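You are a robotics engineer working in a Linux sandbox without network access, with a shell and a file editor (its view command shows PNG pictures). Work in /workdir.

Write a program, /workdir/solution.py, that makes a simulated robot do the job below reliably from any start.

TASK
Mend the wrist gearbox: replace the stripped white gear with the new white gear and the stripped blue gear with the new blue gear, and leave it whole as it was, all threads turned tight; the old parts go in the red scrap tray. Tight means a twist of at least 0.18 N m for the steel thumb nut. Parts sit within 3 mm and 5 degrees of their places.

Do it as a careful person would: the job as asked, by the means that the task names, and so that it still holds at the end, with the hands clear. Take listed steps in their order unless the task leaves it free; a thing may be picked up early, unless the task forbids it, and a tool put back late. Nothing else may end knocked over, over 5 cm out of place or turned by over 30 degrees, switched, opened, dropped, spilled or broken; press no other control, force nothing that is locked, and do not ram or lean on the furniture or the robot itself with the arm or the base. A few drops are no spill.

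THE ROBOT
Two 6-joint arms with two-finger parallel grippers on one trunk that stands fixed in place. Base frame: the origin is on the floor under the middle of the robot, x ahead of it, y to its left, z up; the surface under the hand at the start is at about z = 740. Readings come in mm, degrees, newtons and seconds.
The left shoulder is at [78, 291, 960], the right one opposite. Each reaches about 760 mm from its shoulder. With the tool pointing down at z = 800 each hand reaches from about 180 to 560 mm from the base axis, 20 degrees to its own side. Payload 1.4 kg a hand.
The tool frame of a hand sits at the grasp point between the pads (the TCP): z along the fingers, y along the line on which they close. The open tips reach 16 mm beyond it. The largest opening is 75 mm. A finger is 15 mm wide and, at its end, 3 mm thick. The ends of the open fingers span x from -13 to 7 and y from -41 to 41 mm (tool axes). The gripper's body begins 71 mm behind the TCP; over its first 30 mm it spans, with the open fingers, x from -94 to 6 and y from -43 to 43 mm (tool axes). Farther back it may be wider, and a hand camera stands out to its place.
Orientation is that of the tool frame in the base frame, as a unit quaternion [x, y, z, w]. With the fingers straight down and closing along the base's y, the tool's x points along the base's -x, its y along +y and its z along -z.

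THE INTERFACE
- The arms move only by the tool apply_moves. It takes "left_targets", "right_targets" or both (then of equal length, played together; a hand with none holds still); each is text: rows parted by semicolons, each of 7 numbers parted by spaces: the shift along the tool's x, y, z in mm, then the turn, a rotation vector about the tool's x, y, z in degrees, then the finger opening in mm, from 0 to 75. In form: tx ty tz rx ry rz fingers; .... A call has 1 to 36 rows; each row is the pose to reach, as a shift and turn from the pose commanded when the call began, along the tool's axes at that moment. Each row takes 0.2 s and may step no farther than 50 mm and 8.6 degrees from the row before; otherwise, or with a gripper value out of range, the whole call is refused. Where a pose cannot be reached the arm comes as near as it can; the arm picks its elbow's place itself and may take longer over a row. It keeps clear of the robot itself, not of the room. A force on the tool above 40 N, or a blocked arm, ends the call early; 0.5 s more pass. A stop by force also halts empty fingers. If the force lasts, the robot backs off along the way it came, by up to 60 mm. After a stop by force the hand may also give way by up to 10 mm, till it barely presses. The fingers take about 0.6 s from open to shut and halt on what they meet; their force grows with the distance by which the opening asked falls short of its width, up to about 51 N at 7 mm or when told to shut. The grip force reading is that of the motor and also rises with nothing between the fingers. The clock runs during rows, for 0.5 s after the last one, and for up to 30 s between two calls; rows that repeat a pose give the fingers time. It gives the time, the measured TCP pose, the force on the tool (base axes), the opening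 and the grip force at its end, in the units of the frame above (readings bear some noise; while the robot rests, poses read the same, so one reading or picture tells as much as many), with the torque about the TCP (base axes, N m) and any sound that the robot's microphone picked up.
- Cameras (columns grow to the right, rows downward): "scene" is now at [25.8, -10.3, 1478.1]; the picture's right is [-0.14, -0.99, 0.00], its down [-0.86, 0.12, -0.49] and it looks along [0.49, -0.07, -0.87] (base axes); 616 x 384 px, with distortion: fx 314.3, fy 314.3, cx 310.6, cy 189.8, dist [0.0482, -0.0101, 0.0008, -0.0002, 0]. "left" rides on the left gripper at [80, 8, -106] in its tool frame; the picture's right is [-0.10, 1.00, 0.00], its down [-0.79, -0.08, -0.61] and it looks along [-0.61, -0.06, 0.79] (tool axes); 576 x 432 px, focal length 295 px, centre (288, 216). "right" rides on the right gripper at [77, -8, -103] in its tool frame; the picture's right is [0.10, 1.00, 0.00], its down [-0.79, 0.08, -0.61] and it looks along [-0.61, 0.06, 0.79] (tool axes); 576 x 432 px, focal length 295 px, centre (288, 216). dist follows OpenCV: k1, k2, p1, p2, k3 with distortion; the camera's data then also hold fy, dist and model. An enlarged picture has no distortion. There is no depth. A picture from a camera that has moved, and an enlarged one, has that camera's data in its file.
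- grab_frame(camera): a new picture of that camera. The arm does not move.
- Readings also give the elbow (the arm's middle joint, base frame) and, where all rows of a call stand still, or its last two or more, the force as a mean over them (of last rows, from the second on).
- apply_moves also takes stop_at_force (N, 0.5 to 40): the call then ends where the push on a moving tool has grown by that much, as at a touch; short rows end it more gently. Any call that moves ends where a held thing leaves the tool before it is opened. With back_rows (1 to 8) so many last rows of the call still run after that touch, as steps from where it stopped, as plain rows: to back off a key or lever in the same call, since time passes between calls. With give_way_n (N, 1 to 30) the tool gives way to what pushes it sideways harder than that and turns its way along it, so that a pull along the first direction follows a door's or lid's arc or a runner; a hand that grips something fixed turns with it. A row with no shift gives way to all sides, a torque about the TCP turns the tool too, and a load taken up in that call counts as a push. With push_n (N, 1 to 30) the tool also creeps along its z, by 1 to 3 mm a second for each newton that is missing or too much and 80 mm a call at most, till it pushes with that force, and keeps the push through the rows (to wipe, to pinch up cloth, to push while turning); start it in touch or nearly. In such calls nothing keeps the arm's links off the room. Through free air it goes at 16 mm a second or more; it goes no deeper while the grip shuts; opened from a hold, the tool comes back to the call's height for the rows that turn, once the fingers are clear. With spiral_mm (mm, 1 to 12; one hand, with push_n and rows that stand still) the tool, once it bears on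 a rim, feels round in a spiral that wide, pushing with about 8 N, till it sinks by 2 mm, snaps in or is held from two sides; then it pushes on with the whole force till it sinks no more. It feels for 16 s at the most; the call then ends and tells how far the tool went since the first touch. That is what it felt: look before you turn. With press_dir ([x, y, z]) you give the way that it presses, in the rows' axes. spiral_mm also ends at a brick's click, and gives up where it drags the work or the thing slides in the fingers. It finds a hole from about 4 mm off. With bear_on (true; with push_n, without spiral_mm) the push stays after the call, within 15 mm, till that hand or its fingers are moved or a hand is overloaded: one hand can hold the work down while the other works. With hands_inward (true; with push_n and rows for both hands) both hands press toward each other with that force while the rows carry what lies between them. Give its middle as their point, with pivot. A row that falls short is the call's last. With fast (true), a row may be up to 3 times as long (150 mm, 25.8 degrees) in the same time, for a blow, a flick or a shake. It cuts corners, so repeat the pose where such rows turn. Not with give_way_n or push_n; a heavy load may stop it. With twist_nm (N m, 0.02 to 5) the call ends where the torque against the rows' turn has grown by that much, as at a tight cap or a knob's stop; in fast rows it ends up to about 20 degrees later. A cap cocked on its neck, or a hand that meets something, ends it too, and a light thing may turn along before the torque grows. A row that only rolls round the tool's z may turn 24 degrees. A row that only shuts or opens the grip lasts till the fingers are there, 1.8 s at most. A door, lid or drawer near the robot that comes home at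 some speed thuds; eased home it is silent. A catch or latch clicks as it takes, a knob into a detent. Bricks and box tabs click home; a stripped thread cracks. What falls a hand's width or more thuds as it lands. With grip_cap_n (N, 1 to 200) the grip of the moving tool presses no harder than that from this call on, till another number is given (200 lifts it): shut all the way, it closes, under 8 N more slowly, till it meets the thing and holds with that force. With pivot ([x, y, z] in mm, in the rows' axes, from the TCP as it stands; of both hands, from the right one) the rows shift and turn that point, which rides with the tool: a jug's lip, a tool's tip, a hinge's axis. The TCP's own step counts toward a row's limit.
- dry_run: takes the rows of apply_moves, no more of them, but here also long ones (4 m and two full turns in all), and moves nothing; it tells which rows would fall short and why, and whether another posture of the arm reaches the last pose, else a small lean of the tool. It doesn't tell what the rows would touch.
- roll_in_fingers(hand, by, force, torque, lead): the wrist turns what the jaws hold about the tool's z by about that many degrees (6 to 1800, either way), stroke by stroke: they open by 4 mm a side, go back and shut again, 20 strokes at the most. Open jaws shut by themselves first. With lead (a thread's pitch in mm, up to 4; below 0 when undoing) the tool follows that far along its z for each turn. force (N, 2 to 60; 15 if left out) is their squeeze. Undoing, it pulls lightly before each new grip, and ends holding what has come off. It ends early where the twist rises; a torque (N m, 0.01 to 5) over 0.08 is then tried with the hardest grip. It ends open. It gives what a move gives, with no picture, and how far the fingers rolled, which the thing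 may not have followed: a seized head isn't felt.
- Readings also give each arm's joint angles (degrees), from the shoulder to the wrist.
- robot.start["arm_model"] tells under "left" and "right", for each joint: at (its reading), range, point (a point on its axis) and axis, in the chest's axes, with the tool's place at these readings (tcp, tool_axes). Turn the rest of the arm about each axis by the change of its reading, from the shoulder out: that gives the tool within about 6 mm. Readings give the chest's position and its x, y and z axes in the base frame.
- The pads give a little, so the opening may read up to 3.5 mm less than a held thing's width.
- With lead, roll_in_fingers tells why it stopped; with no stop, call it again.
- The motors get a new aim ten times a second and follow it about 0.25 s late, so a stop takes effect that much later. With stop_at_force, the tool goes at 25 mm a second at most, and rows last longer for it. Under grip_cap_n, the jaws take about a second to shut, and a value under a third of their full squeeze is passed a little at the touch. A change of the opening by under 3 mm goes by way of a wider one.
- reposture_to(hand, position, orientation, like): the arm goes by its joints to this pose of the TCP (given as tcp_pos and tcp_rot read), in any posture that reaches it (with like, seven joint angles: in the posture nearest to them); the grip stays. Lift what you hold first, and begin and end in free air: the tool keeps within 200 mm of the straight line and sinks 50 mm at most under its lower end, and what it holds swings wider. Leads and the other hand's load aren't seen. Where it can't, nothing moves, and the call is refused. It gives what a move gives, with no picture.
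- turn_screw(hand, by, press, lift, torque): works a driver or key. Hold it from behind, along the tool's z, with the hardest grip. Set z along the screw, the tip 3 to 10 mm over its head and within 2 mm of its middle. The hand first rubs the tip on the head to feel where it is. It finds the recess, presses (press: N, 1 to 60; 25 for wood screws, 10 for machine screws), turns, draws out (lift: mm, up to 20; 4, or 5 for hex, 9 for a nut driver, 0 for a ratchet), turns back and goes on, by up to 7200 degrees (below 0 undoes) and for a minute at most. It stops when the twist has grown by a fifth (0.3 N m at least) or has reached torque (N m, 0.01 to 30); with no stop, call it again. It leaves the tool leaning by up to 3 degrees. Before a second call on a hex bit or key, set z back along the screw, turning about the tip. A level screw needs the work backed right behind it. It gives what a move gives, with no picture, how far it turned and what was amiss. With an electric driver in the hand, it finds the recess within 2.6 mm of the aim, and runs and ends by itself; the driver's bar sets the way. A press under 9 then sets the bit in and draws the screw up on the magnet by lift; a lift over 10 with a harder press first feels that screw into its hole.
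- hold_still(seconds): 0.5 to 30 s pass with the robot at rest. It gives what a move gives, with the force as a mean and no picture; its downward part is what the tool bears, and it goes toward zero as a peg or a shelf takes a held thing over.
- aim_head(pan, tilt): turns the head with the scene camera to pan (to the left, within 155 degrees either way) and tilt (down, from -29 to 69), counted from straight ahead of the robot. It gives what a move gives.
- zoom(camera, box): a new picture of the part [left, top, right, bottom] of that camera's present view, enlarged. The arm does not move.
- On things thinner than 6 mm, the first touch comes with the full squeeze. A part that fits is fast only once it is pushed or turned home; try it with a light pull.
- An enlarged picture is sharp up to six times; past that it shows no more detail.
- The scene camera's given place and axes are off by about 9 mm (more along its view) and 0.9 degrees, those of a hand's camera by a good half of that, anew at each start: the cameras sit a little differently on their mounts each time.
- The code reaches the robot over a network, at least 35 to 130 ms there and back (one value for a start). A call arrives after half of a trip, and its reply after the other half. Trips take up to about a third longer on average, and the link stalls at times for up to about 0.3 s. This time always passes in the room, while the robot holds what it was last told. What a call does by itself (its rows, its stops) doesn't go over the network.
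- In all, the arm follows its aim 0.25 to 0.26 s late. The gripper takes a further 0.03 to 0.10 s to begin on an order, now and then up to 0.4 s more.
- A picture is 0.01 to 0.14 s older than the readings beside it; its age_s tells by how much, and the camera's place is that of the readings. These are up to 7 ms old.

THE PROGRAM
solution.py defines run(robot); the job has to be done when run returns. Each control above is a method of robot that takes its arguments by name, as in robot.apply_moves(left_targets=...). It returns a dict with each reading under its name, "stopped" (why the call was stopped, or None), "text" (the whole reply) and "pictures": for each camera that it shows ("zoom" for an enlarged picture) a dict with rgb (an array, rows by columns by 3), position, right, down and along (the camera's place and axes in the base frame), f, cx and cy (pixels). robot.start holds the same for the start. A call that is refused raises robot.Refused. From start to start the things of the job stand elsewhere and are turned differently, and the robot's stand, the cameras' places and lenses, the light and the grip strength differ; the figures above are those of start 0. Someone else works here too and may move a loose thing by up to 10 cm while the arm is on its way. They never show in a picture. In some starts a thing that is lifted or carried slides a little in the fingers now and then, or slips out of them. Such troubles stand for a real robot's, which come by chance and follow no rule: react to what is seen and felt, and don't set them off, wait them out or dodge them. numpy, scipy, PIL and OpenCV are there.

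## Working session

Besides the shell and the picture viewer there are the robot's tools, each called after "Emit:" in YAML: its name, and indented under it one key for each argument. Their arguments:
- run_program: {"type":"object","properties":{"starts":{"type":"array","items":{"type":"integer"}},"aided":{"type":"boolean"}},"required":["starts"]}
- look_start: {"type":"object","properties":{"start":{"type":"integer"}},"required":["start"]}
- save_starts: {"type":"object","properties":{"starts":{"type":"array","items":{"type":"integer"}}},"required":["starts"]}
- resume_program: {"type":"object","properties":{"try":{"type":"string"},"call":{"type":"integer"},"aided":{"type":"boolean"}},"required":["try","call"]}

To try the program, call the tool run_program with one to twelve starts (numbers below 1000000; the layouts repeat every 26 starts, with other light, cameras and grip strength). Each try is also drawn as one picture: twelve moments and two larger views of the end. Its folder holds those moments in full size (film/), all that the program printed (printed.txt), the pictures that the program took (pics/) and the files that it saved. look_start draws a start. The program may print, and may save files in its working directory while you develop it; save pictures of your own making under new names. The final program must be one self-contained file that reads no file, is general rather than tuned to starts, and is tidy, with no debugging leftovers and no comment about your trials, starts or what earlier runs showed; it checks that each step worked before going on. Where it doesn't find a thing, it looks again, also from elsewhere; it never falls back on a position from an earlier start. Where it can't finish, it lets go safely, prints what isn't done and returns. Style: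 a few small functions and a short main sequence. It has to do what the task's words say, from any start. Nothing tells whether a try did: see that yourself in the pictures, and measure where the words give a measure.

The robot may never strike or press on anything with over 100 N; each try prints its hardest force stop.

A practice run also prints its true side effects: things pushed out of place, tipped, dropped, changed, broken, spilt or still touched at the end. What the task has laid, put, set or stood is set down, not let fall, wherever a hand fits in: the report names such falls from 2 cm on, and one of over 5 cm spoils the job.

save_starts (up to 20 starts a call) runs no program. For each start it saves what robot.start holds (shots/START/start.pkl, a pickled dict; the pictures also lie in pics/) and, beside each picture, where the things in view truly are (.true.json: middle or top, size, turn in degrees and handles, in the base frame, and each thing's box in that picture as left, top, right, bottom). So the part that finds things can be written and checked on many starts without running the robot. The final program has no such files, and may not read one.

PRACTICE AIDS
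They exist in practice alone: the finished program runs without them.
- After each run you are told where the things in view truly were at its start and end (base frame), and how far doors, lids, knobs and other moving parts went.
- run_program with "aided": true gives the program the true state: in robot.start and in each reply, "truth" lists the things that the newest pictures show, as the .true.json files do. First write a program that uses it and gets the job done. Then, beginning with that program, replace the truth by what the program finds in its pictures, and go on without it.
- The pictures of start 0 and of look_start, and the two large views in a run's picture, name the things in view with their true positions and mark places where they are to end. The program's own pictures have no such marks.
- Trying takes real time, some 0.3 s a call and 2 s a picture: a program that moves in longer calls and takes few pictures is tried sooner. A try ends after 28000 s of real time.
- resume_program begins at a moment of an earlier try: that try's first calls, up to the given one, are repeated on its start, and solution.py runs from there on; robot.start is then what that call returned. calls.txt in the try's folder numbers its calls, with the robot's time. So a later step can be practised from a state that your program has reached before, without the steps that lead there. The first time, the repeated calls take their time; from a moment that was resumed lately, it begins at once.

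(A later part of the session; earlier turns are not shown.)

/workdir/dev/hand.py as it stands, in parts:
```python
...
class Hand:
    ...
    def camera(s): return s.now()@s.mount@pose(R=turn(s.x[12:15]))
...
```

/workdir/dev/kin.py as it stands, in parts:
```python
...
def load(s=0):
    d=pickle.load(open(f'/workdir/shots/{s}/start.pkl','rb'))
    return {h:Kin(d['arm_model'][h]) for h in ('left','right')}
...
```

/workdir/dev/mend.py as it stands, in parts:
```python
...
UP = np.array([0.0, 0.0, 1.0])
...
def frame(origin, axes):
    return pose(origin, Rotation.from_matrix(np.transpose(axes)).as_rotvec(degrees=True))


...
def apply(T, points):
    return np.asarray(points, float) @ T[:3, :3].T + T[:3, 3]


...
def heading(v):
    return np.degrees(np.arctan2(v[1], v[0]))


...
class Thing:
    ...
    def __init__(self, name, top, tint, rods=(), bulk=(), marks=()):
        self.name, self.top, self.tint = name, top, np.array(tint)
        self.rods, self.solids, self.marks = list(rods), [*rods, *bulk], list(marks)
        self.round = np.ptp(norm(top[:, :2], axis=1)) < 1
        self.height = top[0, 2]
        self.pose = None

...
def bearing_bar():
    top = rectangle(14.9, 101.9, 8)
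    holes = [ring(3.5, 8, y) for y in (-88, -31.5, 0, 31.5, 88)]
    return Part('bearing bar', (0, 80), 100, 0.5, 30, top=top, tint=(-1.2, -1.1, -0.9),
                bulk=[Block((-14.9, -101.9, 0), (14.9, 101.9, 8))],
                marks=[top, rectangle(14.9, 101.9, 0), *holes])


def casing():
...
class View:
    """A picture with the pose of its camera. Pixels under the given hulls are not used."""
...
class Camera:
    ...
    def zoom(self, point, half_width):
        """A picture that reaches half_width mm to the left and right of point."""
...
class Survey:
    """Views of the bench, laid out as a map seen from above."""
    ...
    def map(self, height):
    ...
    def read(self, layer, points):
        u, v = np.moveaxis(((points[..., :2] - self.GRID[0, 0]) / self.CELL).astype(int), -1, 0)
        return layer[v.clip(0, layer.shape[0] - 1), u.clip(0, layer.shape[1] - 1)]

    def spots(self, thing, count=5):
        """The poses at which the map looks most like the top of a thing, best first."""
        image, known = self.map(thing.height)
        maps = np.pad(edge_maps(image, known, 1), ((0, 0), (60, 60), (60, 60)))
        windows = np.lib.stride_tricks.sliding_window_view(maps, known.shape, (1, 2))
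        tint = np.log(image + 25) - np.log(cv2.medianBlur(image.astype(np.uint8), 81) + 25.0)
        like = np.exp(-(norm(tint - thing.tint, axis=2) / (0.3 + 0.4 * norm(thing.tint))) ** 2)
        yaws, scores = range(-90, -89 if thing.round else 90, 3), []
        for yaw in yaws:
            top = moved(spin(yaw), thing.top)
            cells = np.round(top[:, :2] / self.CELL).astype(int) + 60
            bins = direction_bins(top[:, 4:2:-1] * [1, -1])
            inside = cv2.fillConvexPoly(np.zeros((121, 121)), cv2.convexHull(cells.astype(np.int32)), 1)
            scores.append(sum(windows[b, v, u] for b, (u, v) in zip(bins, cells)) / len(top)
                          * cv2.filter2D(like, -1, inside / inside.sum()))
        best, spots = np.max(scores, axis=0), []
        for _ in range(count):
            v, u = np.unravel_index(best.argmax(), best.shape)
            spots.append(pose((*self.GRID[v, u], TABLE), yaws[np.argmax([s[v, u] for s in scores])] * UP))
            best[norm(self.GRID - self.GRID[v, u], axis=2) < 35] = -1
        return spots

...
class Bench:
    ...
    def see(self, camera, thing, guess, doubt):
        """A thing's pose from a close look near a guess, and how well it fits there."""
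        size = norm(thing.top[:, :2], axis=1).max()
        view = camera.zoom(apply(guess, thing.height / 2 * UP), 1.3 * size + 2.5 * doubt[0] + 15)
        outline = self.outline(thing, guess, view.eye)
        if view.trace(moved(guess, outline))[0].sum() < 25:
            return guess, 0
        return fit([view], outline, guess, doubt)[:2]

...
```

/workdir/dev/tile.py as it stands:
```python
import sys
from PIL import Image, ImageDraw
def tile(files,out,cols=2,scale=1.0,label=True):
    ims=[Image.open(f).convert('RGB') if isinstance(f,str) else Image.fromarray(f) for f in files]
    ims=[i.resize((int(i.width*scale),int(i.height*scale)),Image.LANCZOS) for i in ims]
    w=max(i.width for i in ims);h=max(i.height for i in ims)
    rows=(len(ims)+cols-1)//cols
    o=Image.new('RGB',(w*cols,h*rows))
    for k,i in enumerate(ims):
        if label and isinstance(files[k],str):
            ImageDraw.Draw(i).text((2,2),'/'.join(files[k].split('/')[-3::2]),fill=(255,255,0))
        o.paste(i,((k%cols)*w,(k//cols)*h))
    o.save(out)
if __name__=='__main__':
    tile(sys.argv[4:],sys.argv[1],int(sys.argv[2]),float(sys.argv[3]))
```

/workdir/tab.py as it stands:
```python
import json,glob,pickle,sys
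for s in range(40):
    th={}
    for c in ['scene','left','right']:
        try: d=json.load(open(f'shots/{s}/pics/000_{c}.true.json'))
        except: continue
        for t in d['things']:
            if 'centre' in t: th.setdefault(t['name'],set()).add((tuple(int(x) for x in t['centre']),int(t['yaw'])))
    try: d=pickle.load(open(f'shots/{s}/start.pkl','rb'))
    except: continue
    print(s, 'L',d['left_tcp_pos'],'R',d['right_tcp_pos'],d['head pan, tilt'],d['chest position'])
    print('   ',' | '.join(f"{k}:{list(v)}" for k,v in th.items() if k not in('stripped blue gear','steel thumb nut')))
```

```bash
cd /workdir; sed -n 780,1219p dev/mend.py
```

```text
            return None
        eye, top = apply(tool, hand.mount[:3, 3]) + 45 * UP, apply(place, part.top[::4, :3])
        hidden = np.any([other.hides(top, eye, other.pose) for other in others], axis=0).mean()
        facing = wrap(heading(-tool[:3, 0]) - 0.7 * heading(place[:3, 3] - hand.chain.points[0]))
        tight = (20 - room[:len(BODY)].min()).clip(0) + 2 * (10 - room.min()).clip(0)
        return 0.15 * abs(facing) + tight + 40 * hidden

    def stance(self, hand, part, place, grasp):
        """The best pose of the tool for a grasp on a part at place, after its cost."""
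        radial, options = heading(place[:3, 3] - hand.chain.points[0]), []
        for angle in range(0, 360, 15) if part.round else (0,):
            tool = place @ spin(angle) @ grasp
            if abs(wrap(heading(-tool[:3, 0]) - radial)) < 100:
                options.append((self.awkwardness(hand, part, place, tool), tool))
        for cost, tool in sorted((option for option in options if option[0] is not None), key=lambda o: o[0]):
            if hand.reaches(tool) and hand.reaches(nudge(tool, (TRAVEL + 16 - tool[2, 3]) * UP)):
                return cost, tool
        return np.inf, None

    def plan_pick(self, part, goal):
        """The hand and the pose to take a part with, if possible such that it also reaches the goal."""
        plans = []
        for hand in self.hands:
            for yaw in (0,) if part.round else (-90, 90):
                for tilt in (22, 28, 34, 40, 46, 52, 57):
                    grasp = aim((part.grip_z + 5.5 * np.sin(np.radians(tilt))) * UP, yaw, tilt)
                    cost = tilt + 6 * hand.parked
                    if all(cost < plan[0] for plan in plans):
                        pick, tool = self.stance(hand, part, part.pose, grasp)
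                        if tool is not None and goal is not None:
                            cost += min(self.stance(hand, part, goal, grasp)[0] + 2 * max(0, tilt - 30), 80)
                        plans.append((cost + pick, hand, tool))
        _, hand, tool = min(plans, key=lambda plan: plan[0])
        if tool is None:
            raise Stuck(f'no hand can take the {part.name}')
        return hand, tool

    def free_places(self, part):
        """Places on the bare table for a part, the handiest first."""
        box = self.box.pose
        handy = apply(box, (-110, 0, 0)) * [1, 0.5, 1]
        points = np.array([(x, y, TABLE) for x in range(310, 450, 15) for y in range(-360, 361, 20)])
        for point in points[np.argsort(norm(points - handy, axis=1))]:
            place = nudge(box, point - box[:3, 3])
            rim = apply(place, part.top[::3, :3] * [1, 1, 0])
            if min(self.survey.read(self.room, rim).min(), *(t.distance(rim).min() for t in self.known(but=part))) > 30:
                yield place

    def goal(self, part, where):
        """The pose that a part is to have in the gearbox or in the tray; None for the table."""
        if where == 'gearbox':
            return self.box.pose @ part.seat @ pose(THREAD * (part in self.nuts) * UP)
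        if where == 'tray':
            slots = [self.tray.pose @ pose((0, y, 4)) for y in (-30, 30)]
            inside = [other for other in self.known(but=part) if getattr(other, 'where', None) == 'tray']
            return max(slots, key=lambda slot: min([norm(slot[:3, 3] - other.pose[:3, 3]) for other in inside],
                                                   default=-abs(slot[1, 3])))
        return None


# ------------------------------------------------------------------ handling

def prepare(bench):
    """Find the things, and let each hand learn its errors in front of the gearbox."""
    bench.find(bench.box, bench.tray, bench.new_white, bench.new_blue)
    middle = apply(bench.box.pose, 60 * UP)
    for hand in sorted(bench.hands, key=lambda hand: hand.side * middle[1]):
        bench.use(hand)
        radial, looks = heading(middle - hand.chain.points[0]), 0
        for yaw, back in ((radial / 2, 80), (radial + 35, 50), (radial - 35, 50), (radial, 110), (0, 50), (0, 90)):
            tools = [aim(apply(pose(middle, yaw * UP), (-back, 0, 85)), yaw, tilt) for tilt in (22, 30, 38, 46)]
            try:
                hand.travel(next(filter(hand.reaches, tools), tools[-1]), opening=50)
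                if not looks:
                    hand.find_mount()
                bench.orient(hand, middle)
                looks += 1
            except Mishap as mishap:
                print(mishap)
            if looks == 3:
                break
        else:
            raise Stuck(f'the {hand.name} hand cannot find its bearings')


def lower(hand, tool, force=8):
    """Feel the way down to a pose; whether the tool has come there."""
    for _ in range(3):
        if not hand.move(tool, step=5, stop_at_force=force) or gap(hand.pose(), tool)[2] < 2:
            return True
    return False


def take(hand, part):
    """Shut the fingers on a part and check that they have it."""
    hand.grip(0)
    if abs(hand.get('opening') - part.width) > 3:
        hand.grip(part.opening)
        raise Mishap(f'the fingers missed the {part.name}')


def draw_off(bench, hand, part):
    """Lift a part off its pin."""
    top = bench.box.pose[2, 3] + part.entry
    for _ in range(4):
        if not hand.rise(top + 8 - part.pose[2, 3], step=5, stop_at_force=20):
            return
    raise Mishap(f'the {part.name} does not come off')


def pick(bench, part, where):
    """Take a part from where it is, with a hand that suits where it is to go."""
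    if part.pose is None:
        bench.find(part)
    hand, tool = bench.plan_pick(part, bench.goal(part, where))
    bench.use(hand)
    grasp = inv(part.pose) @ tool
    if part.where == 'gearbox':
        hand.travel(nudge(tool, (TABLE + 135 - tool[2, 3]) * UP), opening=part.opening)
        bench.orient(hand, part.pose[:3, 3])
    else:
        hand.travel(nudge(tool, 45 * UP), opening=part.opening + 10)
        seen, score = bench.see(hand.camera, part, part.pose, [9, 9, 4, 1.5, 1.5, 3.6 if part.round else 2])
        if score < 0.45:
            part.pose = None
            raise Mishap(f'the {part.name} is not where it was')
        part.pose = pose(seen[:3, 3], heading((part.pose if part.round else seen)[:3, 0]) * UP)
        tool = part.pose @ grasp
        hand.move(nudge(tool, 30 * UP), opening=part.opening)
    source, part.pose = part.pose, part.pose if part.where == 'gearbox' else None
    if not lower(hand, tool) and gap(hand.pose(), tool)[2] > 5:
        raise Mishap(f'the fingers do not get down to the {part.name}')
    take(hand, part)
    hand.part, hand.grasp, part.pose = part, inv(source) @ hand.pose(), source
    if part.where == 'gearbox':
        draw_off(bench, hand, part)
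    part.where = 'hand'
    return hand


def check_grasp(bench, hand):
    """See how the part sits in the fingers."""
    part = hand.part
    for doubt in ([2, 2, 2, 1.5, 1.5, 3.6 if part.round else 1], [4, 4, 5, 6, 6, 3.6]):
        seen, score = bench.see(hand.camera, part, part.pose, doubt)
        if score > 0.45:
            hand.grasp, part.pose = inv(seen) @ hand.pose(), seen
            return
    raise Mishap(f'the {part.name} has shifted in the fingers')


def release(hand, where):
    part, hand.part = hand.part, None
    part.where = where
    hand.grip(part.opening)
    hand.rise(45, step=15, rest=1)


def set_down(bench, hand, place, where):
    """Stand the held part at place, by touch, and check that it stands there."""
    part = hand.part
    hand.travel(nudge(place @ hand.grasp, 45 * UP))
    check_grasp(bench, hand)
    for _ in range(3):
        touched = hand.move(nudge(place @ hand.grasp, -10 * UP), step=4, stop_at_force=7)
        if part.pose[2, 3] < place[2, 3] + 4:
            break
    if not touched or part.pose[2, 3] > place[2, 3] + 8:
        raise Mishap(f'the {part.name} does not come to stand')
    release(hand, where)
    seen, score = bench.see(hand.camera, part, part.pose, [3, 3, 3, 1.5, 1.5, 3.6 if part.round else 2])
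    part.pose = pose((*seen[:2, 3], place[2, 3]), heading(seen[:3, 0]) * UP) if score > 0.35 else None


def lay_aside(bench, hand):
    """Set the held part down on a free piece of table."""
    for place in bench.free_places(hand.part):
        cost, tool = bench.stance(hand, hand.part, place, hand.grasp)
        if cost < 25:
            return set_down(bench, hand, tool @ inv(hand.grasp), 'table')
    raise Stuck(f'there is no room to put the {hand.part.name} down')


def check_tray(bench, hand, tool):
    """See, from a little way back, that the tray is still there."""
    back = unit(tool[:3, 0] * [1, 1, 0])
    hand.travel(nudge(tool, 50 * back + 75 * UP))
    seen, score = bench.see(hand.camera, bench.tray, bench.tray.pose, [10, 10, 4, 1.5, 1.5, 3])
    place = pose((*seen[:2, 3], TABLE), heading(seen[:3, 0]) * UP) if score > 0.4 else None
    bench.tray.pose = place
    if place is None:
        raise Mishap('the tray is not where it was')


def line_up(hand, target):
    """Bring the held part to 3 mm over a target, correcting the arm's lag on the way down."""
    heights = (9, 6, 4, 3, 3, 3, 3)
    for height, lower_next in zip(heights, heights[1:]):
        miss = gap(nudge(target, height * UP), hand.part.pose)
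        if height == heights[-1] and norm(miss[:2]) < 0.5 and norm(miss[3:]) < 0.6:
            return
        way = gap(nudge(target, lower_next * UP) @ hand.grasp, hand.pose())
        hand.glide(nudge(hand.command, way[:3], way[3:]), rest=1)


def slide_on(bench, hand, seat):
    """Feel the held part down its pin: search at the pin's tip, turn where teeth meet."""
    part = hand.part
    entry = bench.box.pose[2, 3] + part.entry
    for attempt in range(10):
        hand.rise(seat[2, 3] - 4 - part.pose[2, 3], step=3, stop_at_force=8)
        if part.pose[2, 3] < seat[2, 3] + 1.5:
            return
        if part.pose[2, 3] > entry - 3 and attempt:
            if attempt > 3:
                break
            hand.glide(hand.command, rest=2, push_n=8, spiral_mm=4, press_dir=(-hand.pose()[2, :3]).tolist())
        elif part.pose[2, 3] < seat[2, 3] + 10 and part.round:
            hand.turn(seat[:3, 3], 3, stop_at_force=20)
    if part.pose[2, 3] > entry - 3:
        hand.rise(15, stop_at_force=20)
        raise Mishap(f'the {part.name} does not find its pin')


def install(bench, hand, tool):
    """Put the held part onto its pin in the gearbox, and check that it has gone home."""
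    part = hand.part
    seat = tool @ inv(hand.grasp)
    over = nudge(seat, (bench.box.pose[2, 3] + part.entry - seat[2, 3]) * UP)
    aside = np.zeros(3) if part.round else -50 * bench.box.pose[:3, 0]
    hand.travel(nudge(over, aside + 18 * UP) @ hand.grasp)
    check_grasp(bench, hand)
    bench.orient(hand, seat[:3, 3])
    if part.round:
        over = over @ spin(wrap(heading(part.pose[:3, 0]) - heading(over[:3, 0])))
    if not hand.reaches(over @ hand.grasp):
        return lay_aside(bench, hand)
    hand.move(nudge(over, 9 * UP) @ hand.grasp, step=15, rest=1)
    line_up(hand, over)
    slide_on(bench, hand, seat)
    release(hand, 'gearbox')
    seen, score = bench.see(hand.camera, part, part.pose, [1.5, 1.5, 3, 0.7, 0.7, 3.6 if part.round else 0.7])
    height = seen[2, 3] - seat[2, 3]
    part.pose = nudge(bench.goal(part, 'gearbox'), height * UP if height > 2.5 else 0)
    if score < 0.35 or height > 2.5:
        raise Mishap(f'the {part.name} has not gone home')


def put(bench, hand, where):
    """Put the held part where it is to go or, if this hand cannot, down for the other one."""
    part = hand.part
    if where == 'tray' and bench.tray.pose is None:
        bench.find(bench.tray)
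    tool = None if where == 'table' else bench.stance(hand, part, bench.goal(part, where), hand.grasp)[1]
    if tool is None:
        lay_aside(bench, hand)
    elif where == 'gearbox':
        install(bench, hand, tool)
    else:
        check_tray(bench, hand, tool)
        place = tool @ inv(hand.grasp)
        set_down(bench, hand, nudge(place, bench.goal(part, where)[:3, 3] - place[:3, 3]), where)


def bring(bench, part, where):
    """Move a part to the 'table', the 'tray' or the 'gearbox', trying again after mishaps."""
    for _ in range(8):
        try:
            hand = next((hand for hand in bench.hands if hand.part is part), None) or pick(bench, part, where)
            put(bench, hand, where)
            if part.where == where and part.pose is not None:
                return
        except Mishap as mishap:
            print(mishap)
    raise Stuck(f'the {part.name} cannot be brought to the {where}')


# ------------------------------------------------------------------ nuts

class Wrench:
    """A hand at a nut on its stud, turning it in strokes about the stud."""
    STEP = 14

    def __init__(self, bench, nut):
        self.bench, self.nut = bench, nut
        _, self.hand, self.tilt, self.yaws = min(self.plans(), key=lambda plan: plan[0])
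        if len(self.yaws) < 4:
            raise Stuck(f'no hand can turn the {nut.name}')
        self.sweep = self.STEP * (len(self.yaws) - 1)

    def plans(self):
        """For each hand and tilt: a cost, and the run of headings that it can sweep."""
        for hand in self.bench.hands:
            radial = heading(self.nut.pose[:3, 3] - hand.chain.points[0])
            for tilt in (22, 28, 34):
                usable = [yaw for yaw in radial + self.STEP * np.arange(-4, 5) if hand.reaches(self.tool(yaw, tilt))
                          and self.bench.awkwardness(hand, self.nut, self.nut.pose, self.tool(yaw, tilt)) is not None]
                run = max(np.split(usable, np.flatnonzero(np.diff(usable) > 1.5 * self.STEP) + 1), key=len)
                yield tilt + 3 * hand.parked - 4 * len(run), hand, tilt, run

    def tool(self, yaw, tilt):
        return aim(apply(self.nut.pose, 6.5 * UP), yaw, tilt)

    def approach(self, way):
        """Put the open fingers round the nut, ready for a stroke: way is 1 to undo, -1 to do up."""
        start = self.tool(self.yaws[::way][0], self.tilt)
        self.bench.use(self.hand)
        self.hand.travel(nudge(self.tool(np.median(self.yaws), self.tilt), 30 * UP), opening=self.nut.opening)
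        self.bench.orient(self.hand, self.nut.pose[:3, 3])
        self.hand.move(nudge(start, 15 * UP))
        if not lower(self.hand, start):
            raise Mishap(f'the fingers do not get down to the {self.nut.name}')
        take(self.hand, self.nut)
        self.hand.grip(self.nut.opening)
        self.hand.resync()

    def stroke(self, way, fineness=1):
        """The commands of one stroke, with the nut followed along its thread."""
        seat, commands = self.bench.box.pose @ self.nut.seat, []
        yaws = np.linspace(*self.yaws[::way][[0, -1]], fineness * (len(self.yaws) - 1) + 1)
        for yaw in yaws:
            commands.append(self.hand.command_for(self.tool(yaw, self.tilt)))
            height = self.nut.pose[2, 3] - seat[2, 3] + way * self.sweep / len(yaws) / 360
            self.nut.pose = nudge(seat, np.clip(height, 0, THREAD) * UP)
        return commands

    def spin(self, way, turns):
        """Quick strokes for about so many turns; the fingers end open at the start of a stroke."""
        for _ in range(int(turns * 360 / self.sweep)):
            commands = self.stroke(way)
            ahead, back = commands + commands[-1:], commands[::-1][:2] + commands[::-1][2:-1:2] + commands[:1]
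            if self.hand.play(ahead + back[:1] + back[1:], [0] * len(ahead) + [self.nut.opening] * len(back), fast=True):
                raise Mishap(f'the hand was stopped at the {self.nut.name}')

    def go_back(self, way):
        self.hand.grip(self.nut.opening)
        self.hand.resync()
        self.hand.move(self.tool(self.yaws[::way][0], self.tilt), step=10)

    def pull_off(self):
        """Try the nut with a light pull; if it comes, the hand keeps it."""
        take(self.hand, self.nut)
        start = self.hand.pose()
        self.hand.rise(9, step=3, stop_at_force=10)
        if gap(self.hand.pose(), start)[2] < 4 or self.hand.get('opening') < self.nut.width - 5:
            return False
        self.hand.part, self.hand.grasp, self.nut.where = self.nut, inv(self.nut.pose) @ start, 'hand'
        return True

    def tighten(self):
        """One slow stroke that ends at a twist; whether the nut then bears the full twist."""
        take(self.hand, self.nut)
        commands = self.stroke(-1, fineness=2)[1:]
        if not self.hand.play(commands, [0] * len(commands), twist_nm=0.22):
            return False
        for _ in range(5):
            self.hand.turn(self.nut.pose[:3, 3], -4)
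            if self.hand.get('moment')[2] > TIGHT:
                return True
        return False


def unscrew(bench, nut):
    """Undo a nut till it comes off in the hand."""
    for _ in range(3):
        try:
            wrench = Wrench(bench, nut)
            wrench.approach(1)
            wrench.spin(1, THREAD + 0.6 - (nut.pose - bench.box.pose @ nut.seat)[2, 3])
            for _ in range(5):
                if wrench.pull_off():
                    return
                wrench.go_back(1)
                wrench.spin(1, 0.7)
        except Mishap as mishap:
            print(mishap)
    raise Stuck(f'the {nut.name} does not come off')


def screw_on(bench, nut):
    """Run a nut down its stud and tighten it."""
    for _ in range(3):
        try:
            wrench = Wrench(bench, nut)
            wrench.approach(-1)
            wrench.spin(-1, (nut.pose - bench.box.pose @ nut.seat)[2, 3] - 0.1)
            for _ in range(10):
                if wrench.tighten():
                    wrench.hand.grip(nut.opening)
                    wrench.hand.rise(45)
                    nut.pose = bench.box.pose @ nut.seat
                    return
                wrench.go_back(-1)
        except Mishap as mishap:
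            print(mishap)
    raise Stuck(f'the {nut.name} does not get tight')


# ------------------------------------------------------------------ the job

def steps(bench):
    """The job in the leaflet's order: what each step does, its function and its arguments."""
    yield 'find the things', prepare
    for nut in bench.nuts:
        yield f'unscrew the {nut.name}', unscrew, nut
        yield f'lay the {nut.name} aside', bring, nut, 'table'
    for part in (bench.bar, bench.brass):
        yield f'take the {part.name} off', bring, part, 'table'
    for part in (bench.old_blue, bench.old_white):
        yield f'scrap the {part.name}', bring, part, 'tray'
    for part in (bench.new_white, bench.new_blue, bench.brass, bench.bar):
        yield f'fit the {part.name}', bring, part, 'gearbox'
    for nut in bench.nuts:
        yield f'put the {nut.name} on', bring, nut, 'gearbox'
        yield f'tighten the {nut.name}', screw_on, nut


def withdraw(bench):
    """Put down whatever is held and take the hands clear."""
    for hand in sorted(bench.hands, key=lambda hand: hand.parked):
        try:
            if hand.part:
                lay_aside(bench, hand)
            hand.park()
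        except (Mishap, Stuck, bench.robot.Refused) as trouble:
            print(trouble)


def run(robot):
    bench = Bench(robot)
    to_do = list(steps(bench))
    try:
        while to_do:
            _, step, *arguments = to_do[0]
            step(bench, *arguments)
            to_do.pop(0)
        print('The gearbox is mended.')
    except (Mishap, Stuck, robot.Refused) as trouble:
        print(f'Stopped: {trouble}. Not done: ' + '; '.join(step[0] for step in to_do) + '.')
    withdraw(bench)
```

View /workdir/start0/pics/000_scene.png

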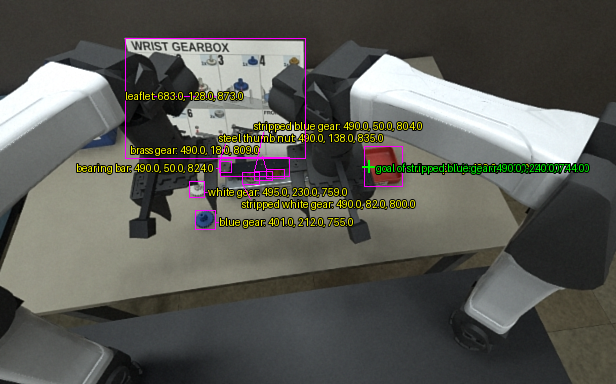

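```bash
cd /workdir; python3 tab.py | head -40; cat > dev/dbgsurvey.py <<'E'
import sys;sys.path.insert(0,'/workdir/dev')
from mend import *
from tile import tile
import pickle,glob,time
np.set_printoptions(precision=2,suppress=True,linewidth=200)
def cam(p): return frame(p['position'],[p[a] for a in('right','down','along')])
ims=[]
for f in sorted(glob.glob('runs/018_*/survey.pkl')):
    d=pickle.load(open(f,'rb'));S=Survey([View(p,cam(p)) for p in d['tiles']])
    tr={t['name']:np.array(t['centre']) for t in d['truth'] if 'centre' in t}
    b=casing();im,known=S.map(88)
    tint=np.log(im+25)-np.log(cv2.medianBlur(im.astype(np.uint8),81)+25.)
    sp=S.spots(b)
    print(f[9:16],tr['bearing bar'],np.median(S.read(tint,tr['bearing bar']+b.top[:,:3]*.5),0),[tuple(s[:2,3].round())+(round(heading(s[:,0])),) for s in sp])
    im=np.ascontiguousarray(im.astype(np.uint8))
    for s in sp:
        for p in apply(s,b.top[:,:3]):
            u,v=((p[:2]-S.GRID[0,0])/2).astype(int);cv2.circle(im,(int(u),int(v)),0,(255,0,255))
    ims.append(np.ascontiguousarray(im.transpose(1,0,2)[::-1,::-1]))
tile(ims,'/tmp/a.png',3)
E
python3 dev/dbgsurvey.py
```

```text
0 L [293.9, 157.5, 1000.3] R [260.5, -83.0, 1000.2] [-8.2, 60.3] [-0.0, -0.1, 960.1]
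    white gear:[((495, 230, 759), -79)] | blue gear:[((401, 212, 755), -150)] | brass gear:[((490, 18, 809), -90)] | bearing bar:[((490, 50, 824), -90)] | stripped white gear:[((490, 82, 800), -90)] | red scrap tray:[((490, -240, 754), -90)] | leaflet:[((683, 128, 873), -99)]
1 L [270.6, 42.9, 1000.0] R [325.0, -224.0, 1000.0] [-13.9, 51.0] [-0.1, 0.1, 960.1]
    white gear:[((398, 24, 759), -134)] | blue gear:[((575, -83, 755), 101)] | brass gear:[((490, -132, 809), -90)] | bearing bar:[((490, -100, 824), -90)] | stripped white gear:[((490, -69, 800), -90)] | red scrap tray:[((490, -390, 754), -90)]
2 L [283.5, 426.8, 997.8] R [331.0, -215.1, 1000.2] [-4.8, 54.8] [0.1, 0.0, 960.3]
    white gear:[((370, -44, 759), -78)] | blue gear:[((467, 181, 755), 163)] | brass gear:[((490, -82, 809), -90)] | bearing bar:[((490, -50, 824), -90)] | stripped white gear:[((490, -19, 800), -90)] | red scrap tray:[((490, -340, 754), -90)]
3 L [295.4, 155.1, 1030.3] R [262.7, -75.7, 1000.4] [3.4, 58.6] [-0.1, -0.2, 959.9]
    white gear:[((515, 283, 759), 161)] | blue gear:[((367, 131, 755), 6)] | brass gear:[((490, 18, 809), -90)] | bearing bar:[((490, 50, 824), -90)] | stripped white gear:[((490, 81, 800), -90)] | red scrap tray:[((490, -240, 754), -90)]
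4 L [305.4, 136.3, 999.9] R [288.3, -169.3, 1000.2] [-0.3, 59.4] [-0.0, 0.1, 959.9]
    white gear:[((345, 274, 759), -6)] | blue gear:[((386, -2, 755), 58)] | brass gear:[((490, -82, 809), -90)] | bearing bar:[((490, -50, 824), -90)] | stripped white gear:[((490, -19, 800), -90)] | red scrap tray:[((490, -340, 754), -90)]
5 L [272.0, 15.6, 1000.7] R [287.4, -269.9, 1000.5] [-9.8, 56.7] [0.1, 0.2, 959.8]
    white gear:[((565, 20, 759), 180)] | blue gear:[((433, 227, 755), -168)] | brass gear:[((490, -182, 809), -90)] | bearing bar:[((490, -150, 824), -90)] | stripped white gear:[((490, -119, 800), -90)] | red scrap tray:[((490, -440, 754), -90)]
6 L [288.8, 167.4, 1000.3] R [267.9, -54.7, 1000.2] [11.7, 54.5] [-0.0, -0.1, 959.8]
    white gear:[((562, 266, 759), 156)] | blue gear:[((588, 352, 755), -68)] | brass gear:[((490, 18, 809), -90)] | bearing bar:[((490, 50, 824), -90)] | stripped white gear:[((490, 81, 800), -90)] | red scrap tray:[((490, -240, 754), -90)]
7 L [287.1, 417.6, 998.3] R [302.3, -254.8, 999.9] [-11.6, 54.3] [0.0, -0.1, 960.2]
    white gear:[((461, 103, 759), 62)] | blue gear:[((462, 319, 755), 37)] | brass gear:[((490, -132, 809), -90)] | bearing bar:[((490, -100, 824), -90)] | stripped white gear:[((490, -69, 800), -90)] | red scrap tray:[((490, -390, 754), -90)]
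8 L [272.5, 28.5, 1000.2] R [327.5, -221.8, 1000.1] [-10.4, 59.7] [-0.0, 0.1, 960.1]
    white gear:[((352, -94, 759), 135)] | blue gear:[((416, 302, 755), 67)] | brass gear:[((490, -132, 809), -90)] | bearing bar:[((490, -100, 824), -90)] | stripped white gear:[((490, -69, 800), -90)] | red scrap tray:[((490, -390, 754), -90)] | leaflet:[((718, -69, 873), -85)]
9 L [281.5, 178.8, 1000.4] R [311.2, -123.0, 1000.0] [-0.8, 55.5] [-0.0, -0.1, 960.0]
    white gear:[((573, 217, 759), 49)] | blue gear:[((593, 315, 755), -47)] | brass gear:[((490, 18, 809), -90)] | bearing bar:[((490, 50, 824), -90)] | stripped white gear:[((490, 81, 800), -90)] | red scrap tray:[((490, -240, 754), -90)]
10 L [256.3, 94.2, 1000.0] R [286.5, -170.3, 1026.5] [-2.2, 56.7] [-0.1, 0.1, 959.9]
    white gear:[((578, 236, 759), 122)] | blue gear:[((484, 146, 755), -49)] | brass gear:[((490, -82, 809), -90)] | bearing bar:[((490, -50, 824), -90)] | stripped white gear:[((490, -19, 800), -90)] | red scrap tray:[((490, -340, 754), -90)]
11 L [305.3, 136.9, 1000.2] R [307.7, -129.3, 1000.6] [6.9, 58.8] [-0.3, 0.0, 960.0]
    white gear:[((381, 21, 759), -105)] | blue gear:[((416, 376, 755), -72)] | brass gear:[((490, 18, 809), -90)] | bearing bar:[((490, 50, 824), -90)] | stripped white gear:[((490, 81, 800), -90)] | red scrap tray:[((490, -240, 754), -90)] | leaflet:[((727, 140, 873), -107)]
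12 L [268.0, 449.8, 998.3] R [233.6, -141.8, 1034.3] [-2.4, 55.5] [0.1, 0.0, 959.9]
    white gear:[((477, 317, 759), 132)] | blue gear:[((629, 299, 755), -179)] | brass gear:[((490, -82, 809), -90)] | bearing bar:[((490, -50, 824), -90)] | stripped white gear:[((490, -18, 800), -90)] | red scrap tray:[((490, -340, 754), -90)]
13 L [311.0, 121.0, 1000.1] R [258.8, -88.8, 1000.0] [6.1, 58.2] [-0.3, -0.0, 960.0]
    white gear:[((376, 135, 759), 57)] | blue gear:[((424, 438, 755), -95)] | brass gear:[((490, 18, 809), -90)] | bearing bar:[((490, 50, 824), -90)] | stripped white gear:[((490, 81, 800), -90)] | red scrap tray:[((490, -240, 754), -90)]
14 L [262.4, 74.8, 1000.4] R [285.4, -173.6, 1000.4] [-7.6, 57.9] [0.0, -0.0, 959.8]
    white gear:[((548, 160, 759), -65)] | blue gear:[((460, 287, 755), 70)] | brass gear:[((490, -82, 809), -90)] | bearing bar:[((490, -50, 824), -90)] | stripped white gear:[((490, -19, 800), -90)] | red scrap tray:[((490, -340, 754), -90)]
15 L [298.4, 149.6, 1000.5] R [260.3, -83.1, 1000.4] [9.1, 57.7] [0.2, -0.0, 959.9]
    white gear:[((409, 283, 759), 119)] | blue gear:[((516, 425, 755), -116)] | brass gear:[((490, 18, 809), -90)] | bearing bar:[((490, 50, 824), -90)] | stripped white gear:[((490, 82, 800), -90)] | red scrap tray:[((490, -240, 754), -90)] | leaflet:[((697, 86, 873), -84)]
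16 L [271.3, 37.7, 1000.2] R [299.7, -256.6, 1000.3] [-14.0, 51.3] [0.1, 0.1, 960.1]
    white gear:[((747, 54, 759), -3)] | blue gear:[((638, 11, 755), -126)] | brass gear:[((490, -182, 809), -90)] | bearing bar:[((490, -150, 824), -90)] | stripped white gear:[((490, -119, 800), -90)] | red scrap tray:[((490, -440, 754), -90)]
17 L [265.3, 68.9, 1000.2] R [284.7, -174.3, 1000.3] [-25.5, 58.6] [-0.1, 0.1, 960.1]
    white gear:[((410, -33, 759), 103)] | blue gear:[((592, -33, 755), -165)] | brass gear:[((490, -132, 809), -90)] | bearing bar:[((490, -100, 824), -90)] | stripped white gear:[((490, -69, 800), -90)] | red scrap tray:[((490, -390, 754), -90)]
18 L [269.9, 48.8, 999.9] R [296.2, -261.1, 1000.1] [-15.5, 57.4] [0.0, 0.1, 960.0]
    white gear:[((452, 104, 759), 108)] | blue gear:[((575, 241, 755), -177)] | brass gear:[((490, -182, 809), -90)] | bearing bar:[((490, -150, 824), -90)] | stripped white gear:[((490, -119, 800), -90)] | red scrap tray:[((490, -440, 754), -90)] | leaflet:[((700, -188, 873), -80)]
19 L [303.9, 139.8, 1000.0] R [310.3, -123.6, 1000.2] [-9.9, 58.5] [-0.1, 0.0, 960.0]
    white gear:[((421, 277, 759), 98)] | blue gear:[((599, -116, 755), -165)] | brass gear:[((490, -82, 809), -90)] | bearing bar:[((490, -50, 824), -90)] | stripped white gear:[((490, -19, 800), -90)] | red scrap tray:[((490, -340, 754), -90)]
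start52 [490.  50. 824.] [-0.85 -0.77 -0.62] [(np.float64(488.0), np.float64(42.0), 0), (np.float64(486.0), np.float64(6.0), -3), (np.float64(488.0), np.float64(78.0), 0), (np.float64(574.0), np.float64(588.0), -90), (np.float64(456.0), np.float64(26.0), -3)]
start53 [ 490. -100.  824.] [-0.81 -0.79 -0.84] [(np.float64(584.0), np.float64(490.0), -90), (np.float64(548.0), np.float64(490.0), -90), (np.float64(512.0), np.float64(490.0), -90), (np.float64(444.0), np.float64(488.0), -90), (np.float64(408.0), np.float64(488.0), -90)]
start57 [ 490. -150.  824.] [-0.07 -0.08 -0.08] [(np.float64(518.0), np.float64(426.0), -90), (np.float64(476.0), np.float64(426.0), -90), (np.float64(554.0), np.float64(426.0), -90), (np.float64(434.0), np.float64(426.0), -90), (np.float64(392.0), np.float64(426.0), -90)]
start60 [ 490. -100.  824.] [-0.96 -0.91 -0.8 ] [(np.float64(540.0), np.float64(460.0), -90), (np.float64(478.0), np.float64(462.0), -90), (np.float64(442.0), np.float64(462.0), -90), (np.float64(576.0), np.float64(460.0), -90), (np.float64(406.0), np.float64(462.0), -90)]
start62 [490. -50. 824.] [-0.83 -0.77 -0.65] [(np.float64(530.0), np.float64(504.0), -90), (np.float64(494.0), np.float64(504.0), -90), (np.float64(458.0), np.float64(504.0), -90), (np.float64(566.0), np.float64(504.0), -90), (np.float64(480.0), np.float64(-54.0), 0)]
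start65 [490.  50. 824.] [-0.98 -0.89 -0.77] [(np.float64(496.0), np.float64(54.0), 0), (np.float64(496.0), np.float64(90.0), 0), (np.float64(496.0), np.float64(18.0), 0), (np.float64(494.0), np.float64(-18.0), 0), (np.float64(496.0), np.float64(126.0), 0)]
start68 [ 490. -150.  824.] [-0.92 -0.87 -0.76] [(np.float64(516.0), np.float64(410.0), -90), (np.float64(480.0), np.float64(410.0), -90), (np.float64(552.0), np.float64(410.0), -90), (np.float64(444.0), np.float64(410.0), -90), (np.float64(394.0), np.float64(408.0), -90)]
start69 [ 490. -100.  824.] [-0.87 -0.8  -0.72] [(np.float64(526.0), np.float64(462.0), -90), (np.float64(486.0), np.float64(462.0), -90), (np.float64(450.0), np.float64(462.0), -90), (np.float64(414.0), np.float64(462.0), -90), (np.float64(562.0), np.float64(460.0), -90)]
start71 [490. -50. 824.] [-1.02 -0.96 -0.86] [(np.float64(534.0), np.float64(522.0), -90), (np.float64(498.0), np.float64(522.0), -90), (np.float64(570.0), np.float64(522.0), -90), (np.float64(484.0), np.float64(-50.0), 0), (np.float64(462.0), np.float64(522.0), -90)]
start72 [ 490. -150.  824.] [-0.93 -0.85 -0.71] [(np.float64(538.0), np.float64(420.0), -90), (np.float64(496.0), np.float64(420.0), -90), (np.float64(574.0), np.float64(418.0), -90), (np.float64(452.0), np.float64(420.0), -90), (np.float64(414.0), np.float64(420.0), -90)]
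start74 [490.  50. 824.] [-0.9  -0.86 -0.76] [(np.float64(498.0), np.float64(50.0), 0), (np.float64(498.0), np.float64(14.0), 0), (np.float64(498.0), np.float64(86.0), 0), (np.float64(498.0), np.float64(-22.0), 0), (np.float64(466.0), np.float64(34.0), 0)]
start77 [490.  50. 824.] [-0.96 -0.91 -0.78] [(np.float64(486.0), np.float64(50.0), -3), (np.float64(484.0), np.float64(14.0), -3), (np.float64(488.0), np.float64(86.0), -3), (np.float64(482.0), np.float64(-22.0), -3), (np.float64(456.0), np.float64(70.0), 0)]
```

View /tmp/a.png

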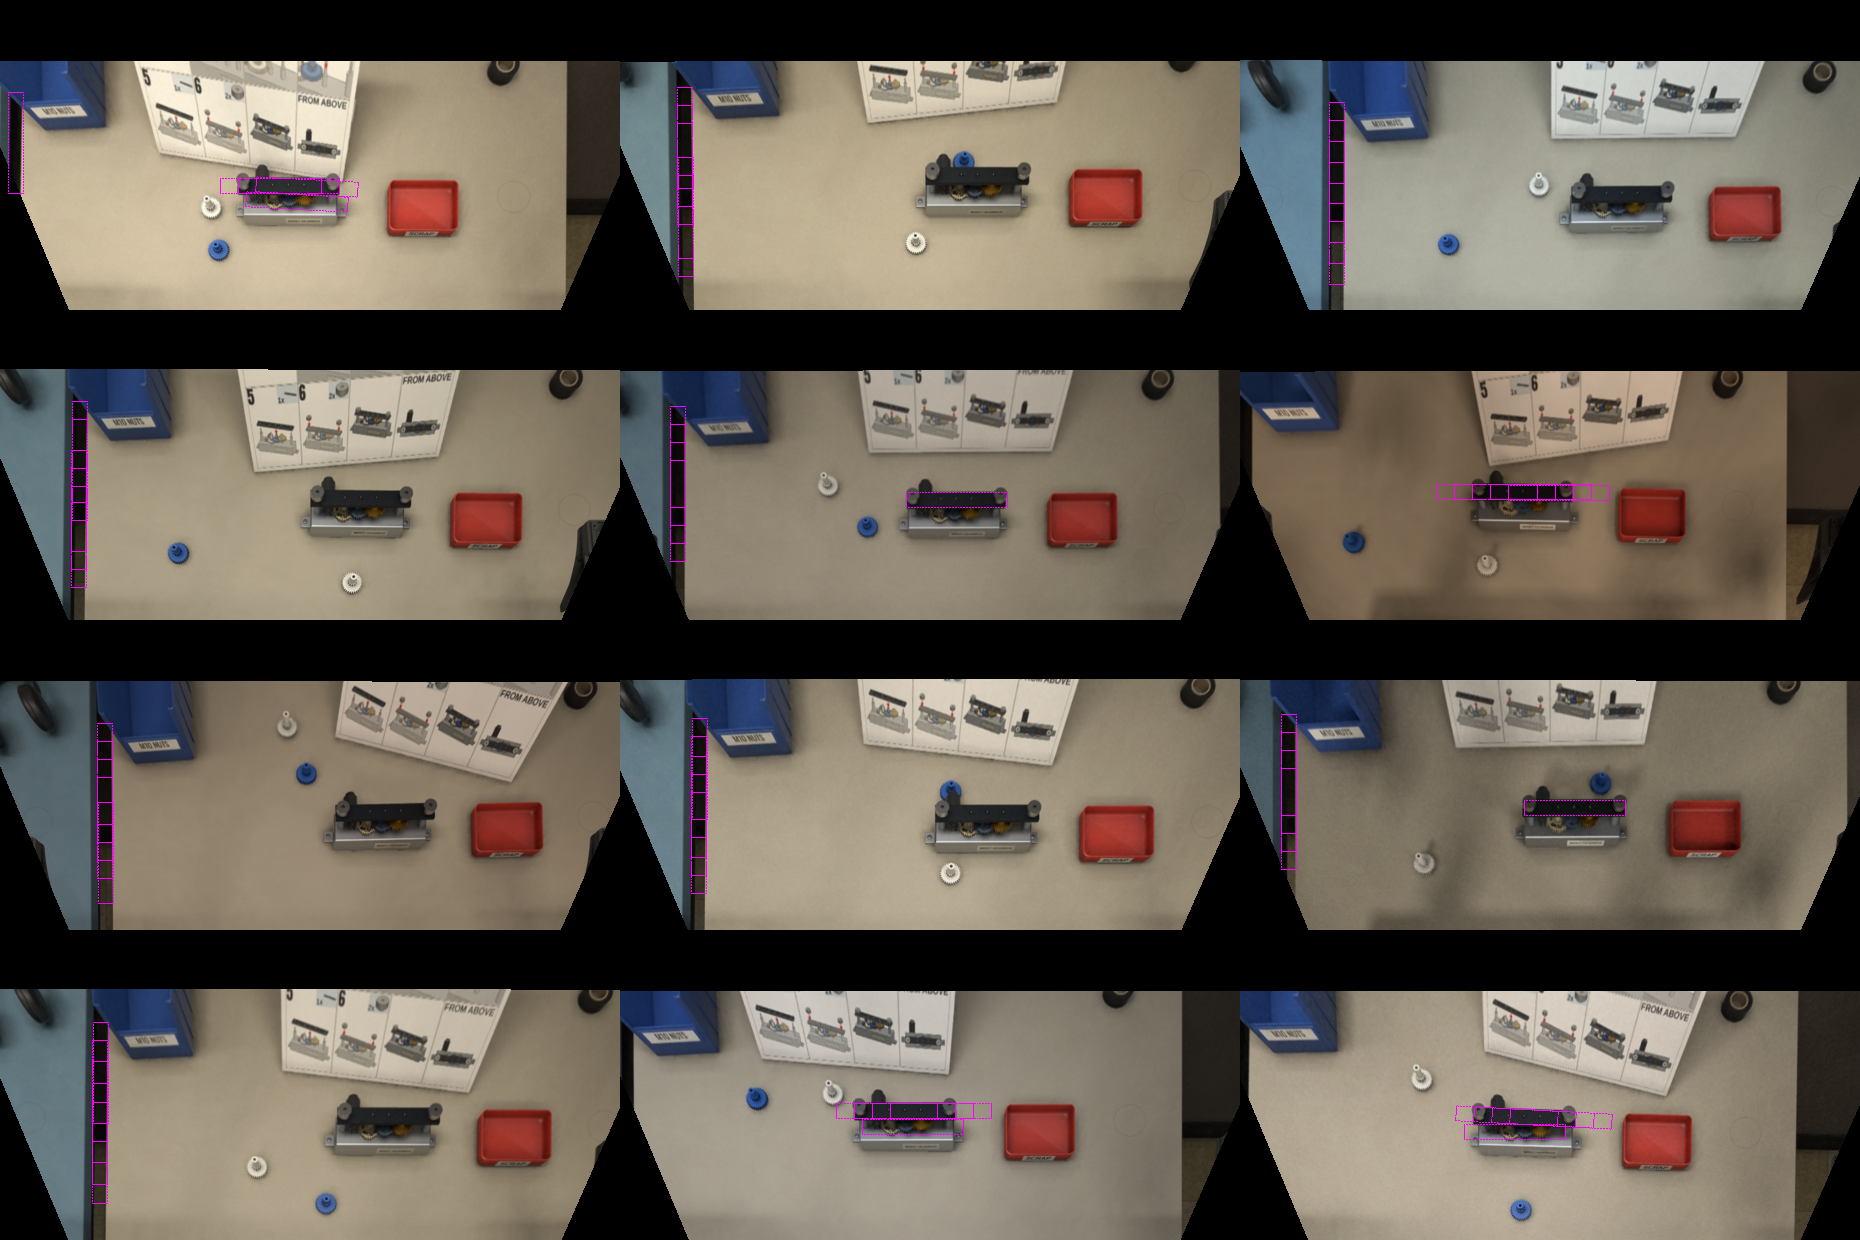

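```bash
cd /workdir; python3 - <<'E'
import re
s=open('dev/mend.py').read()
s=s.replace("best[norm(self.GRID - self.GRID[v, u], axis=2) < 35] = -1","best[norm(self.GRID - self.GRID[v, u], axis=2) < 1.5 * thing.size] = -1")
s=s.replace("""        self.round = np.ptp(norm(top[:, :2], axis=1)) < 1
        self.height = top[0, 2]
""","""        radii = norm(top[:, :2], axis=1)
        self.round, self.size, self.height = np.ptp(radii) < 1, radii.max(), top[0, 2]
""")
s=s.replace("""        size = norm(thing.top[:, :2], axis=1).max()
        view = camera.zoom(apply(guess, thing.height / 2 * UP), 1.3 * size + 2.5 * doubt[0] + 15)
""","""        view = camera.zoom(apply(guess, thing.height / 2 * UP), 1.3 * thing.size + 2.5 * doubt[0] + 15)
""")
s=s.replace("astype(np.uint8), 81) + 25.0)","astype(np.uint8), 151) + 25.0)")
s=s.replace("(-1.2, -1.1, -0.9)","(-0.9, -0.85, -0.75)")
s=s.replace("def spots(self, thing, count=5)","def spots(self, thing, count=6)")
open('dev/mend.py','w').write(s)
E
sed -i 's/,81)+25/,151)+25/' dev/offsurvey.py; python3 dev/offsurvey.py
```

```text
start52 5.6s [0.75, 0.73, 0.78, 0.73] | [-1. -8.]-0.4 | [-4. -9.]-0.7[ 0.03 -0.64 -0.59] | [-1. -9.][0.18 0.23 0.3 ] | [-1. -8.][-0.81 -0.4   0.13]
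start53 5.5s [0.29, 0.71, 0.76, 0.74, 0.68] | [20.  5.]0.2 | [19.  1.]-0.0[ 0.04 -0.66 -0.62] | [17.  6.][0.21 0.26 0.32] | [22.  6.][-0.92 -0.49  0.06]
start57 5.5s [0.28, 0.72, 0.74, 0.77, 0.7] | [-18.   5.]0.3 | [-17.   8.]0.5[ 0.02 -0.69 -0.67] | [-21.   3.][0.22 0.25 0.31] | [-20.   1.][-0.84 -0.45  0.09]
start60 6.2s [0.3, 0.73, 0.77, 0.77, 0.73] | [-5. -3.]-0.5 | [-9. -0.]-0.7[ 0.02 -0.67 -0.64] | [-4. -1.][0.28 0.31 0.37] | [-0. -7.][-0.82 -0.42  0.11]
start62 5.1s [0.72, 0.71, 0.74, 0.66] | [-8. -3.]0.1 | [-9.  4.]0.8[ 0.02 -0.66 -0.62] | [-11.  -8.][0.2  0.23 0.28] | [-9. -7.][-0.85 -0.43  0.12]
start65 5.1s [0.74, 0.61, 0.74, 0.7] | [8. 6.]-0.2 | [ 1. 17.]-0.2[-0.02 -0.73 -0.72] | [11.  5.][0.34 0.38 0.43] | [16.  4.][-0.98 -0.46  0.12]
start68 8.3s [0.27, 0.29, 0.74, 0.69, 0.62, 0.58] | [-12.  -2.]1.1 | [-8.  4.]1.2[ 0.01 -0.69 -0.65] | [-27.  -4.][0.23 0.27 0.33] | [-21.  -4.][-0.93 -0.45  0.13]
start69 6.6s [0.31, 0.29, 0.74, 0.76, 0.73, 0.68] | [-17. -16.]-0.1 | [-18. -23.]-0.3[ 0.05 -0.68 -0.65] | [-19. -14.][0.25 0.28 0.34] | [-16. -15.][-0.92 -0.52  0.05]
start71 7.5s [0.3, 0.72, 0.78, 0.73, 0.74] | [-5.  1.]0.2 | [-4. -3.]-0.7[-0.02 -0.78 -0.78] | [-7.  5.][0.25 0.29 0.36] | [-4.  1.][-0.98 -0.55 -0.  ]
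start72 7.4s [0.27, 0.71, 0.72, 0.75, 0.75] | [-1. -9.]-0.8 | [ -3. -12.]-0.5[ 0.04 -0.67 -0.64] | [ 0. -7.][0.22 0.25 0.31] | [-1. -6.][-0.66 -0.32  0.18]
start74 7.1s [0.75, 0.74, 0.82, 0.75] | [ 9. -1.]-0.0 | [ 8. -2.]-0.2[ 0.04 -0.62 -0.58] | [9. 0.][0.22 0.25 0.3 ] | [8. 2.][-0.97 -0.49  0.07]
start77 7.2s [0.7, 0.74, 0.81, 0.77] | [-3.  2.]-1.1 | [-13.   4.]-1.2[ 0.03 -0.6  -0.57] | [4. 3.][0.22 0.25 0.31] | [-4.  4.][-0.64 -0.31  0.18]
```

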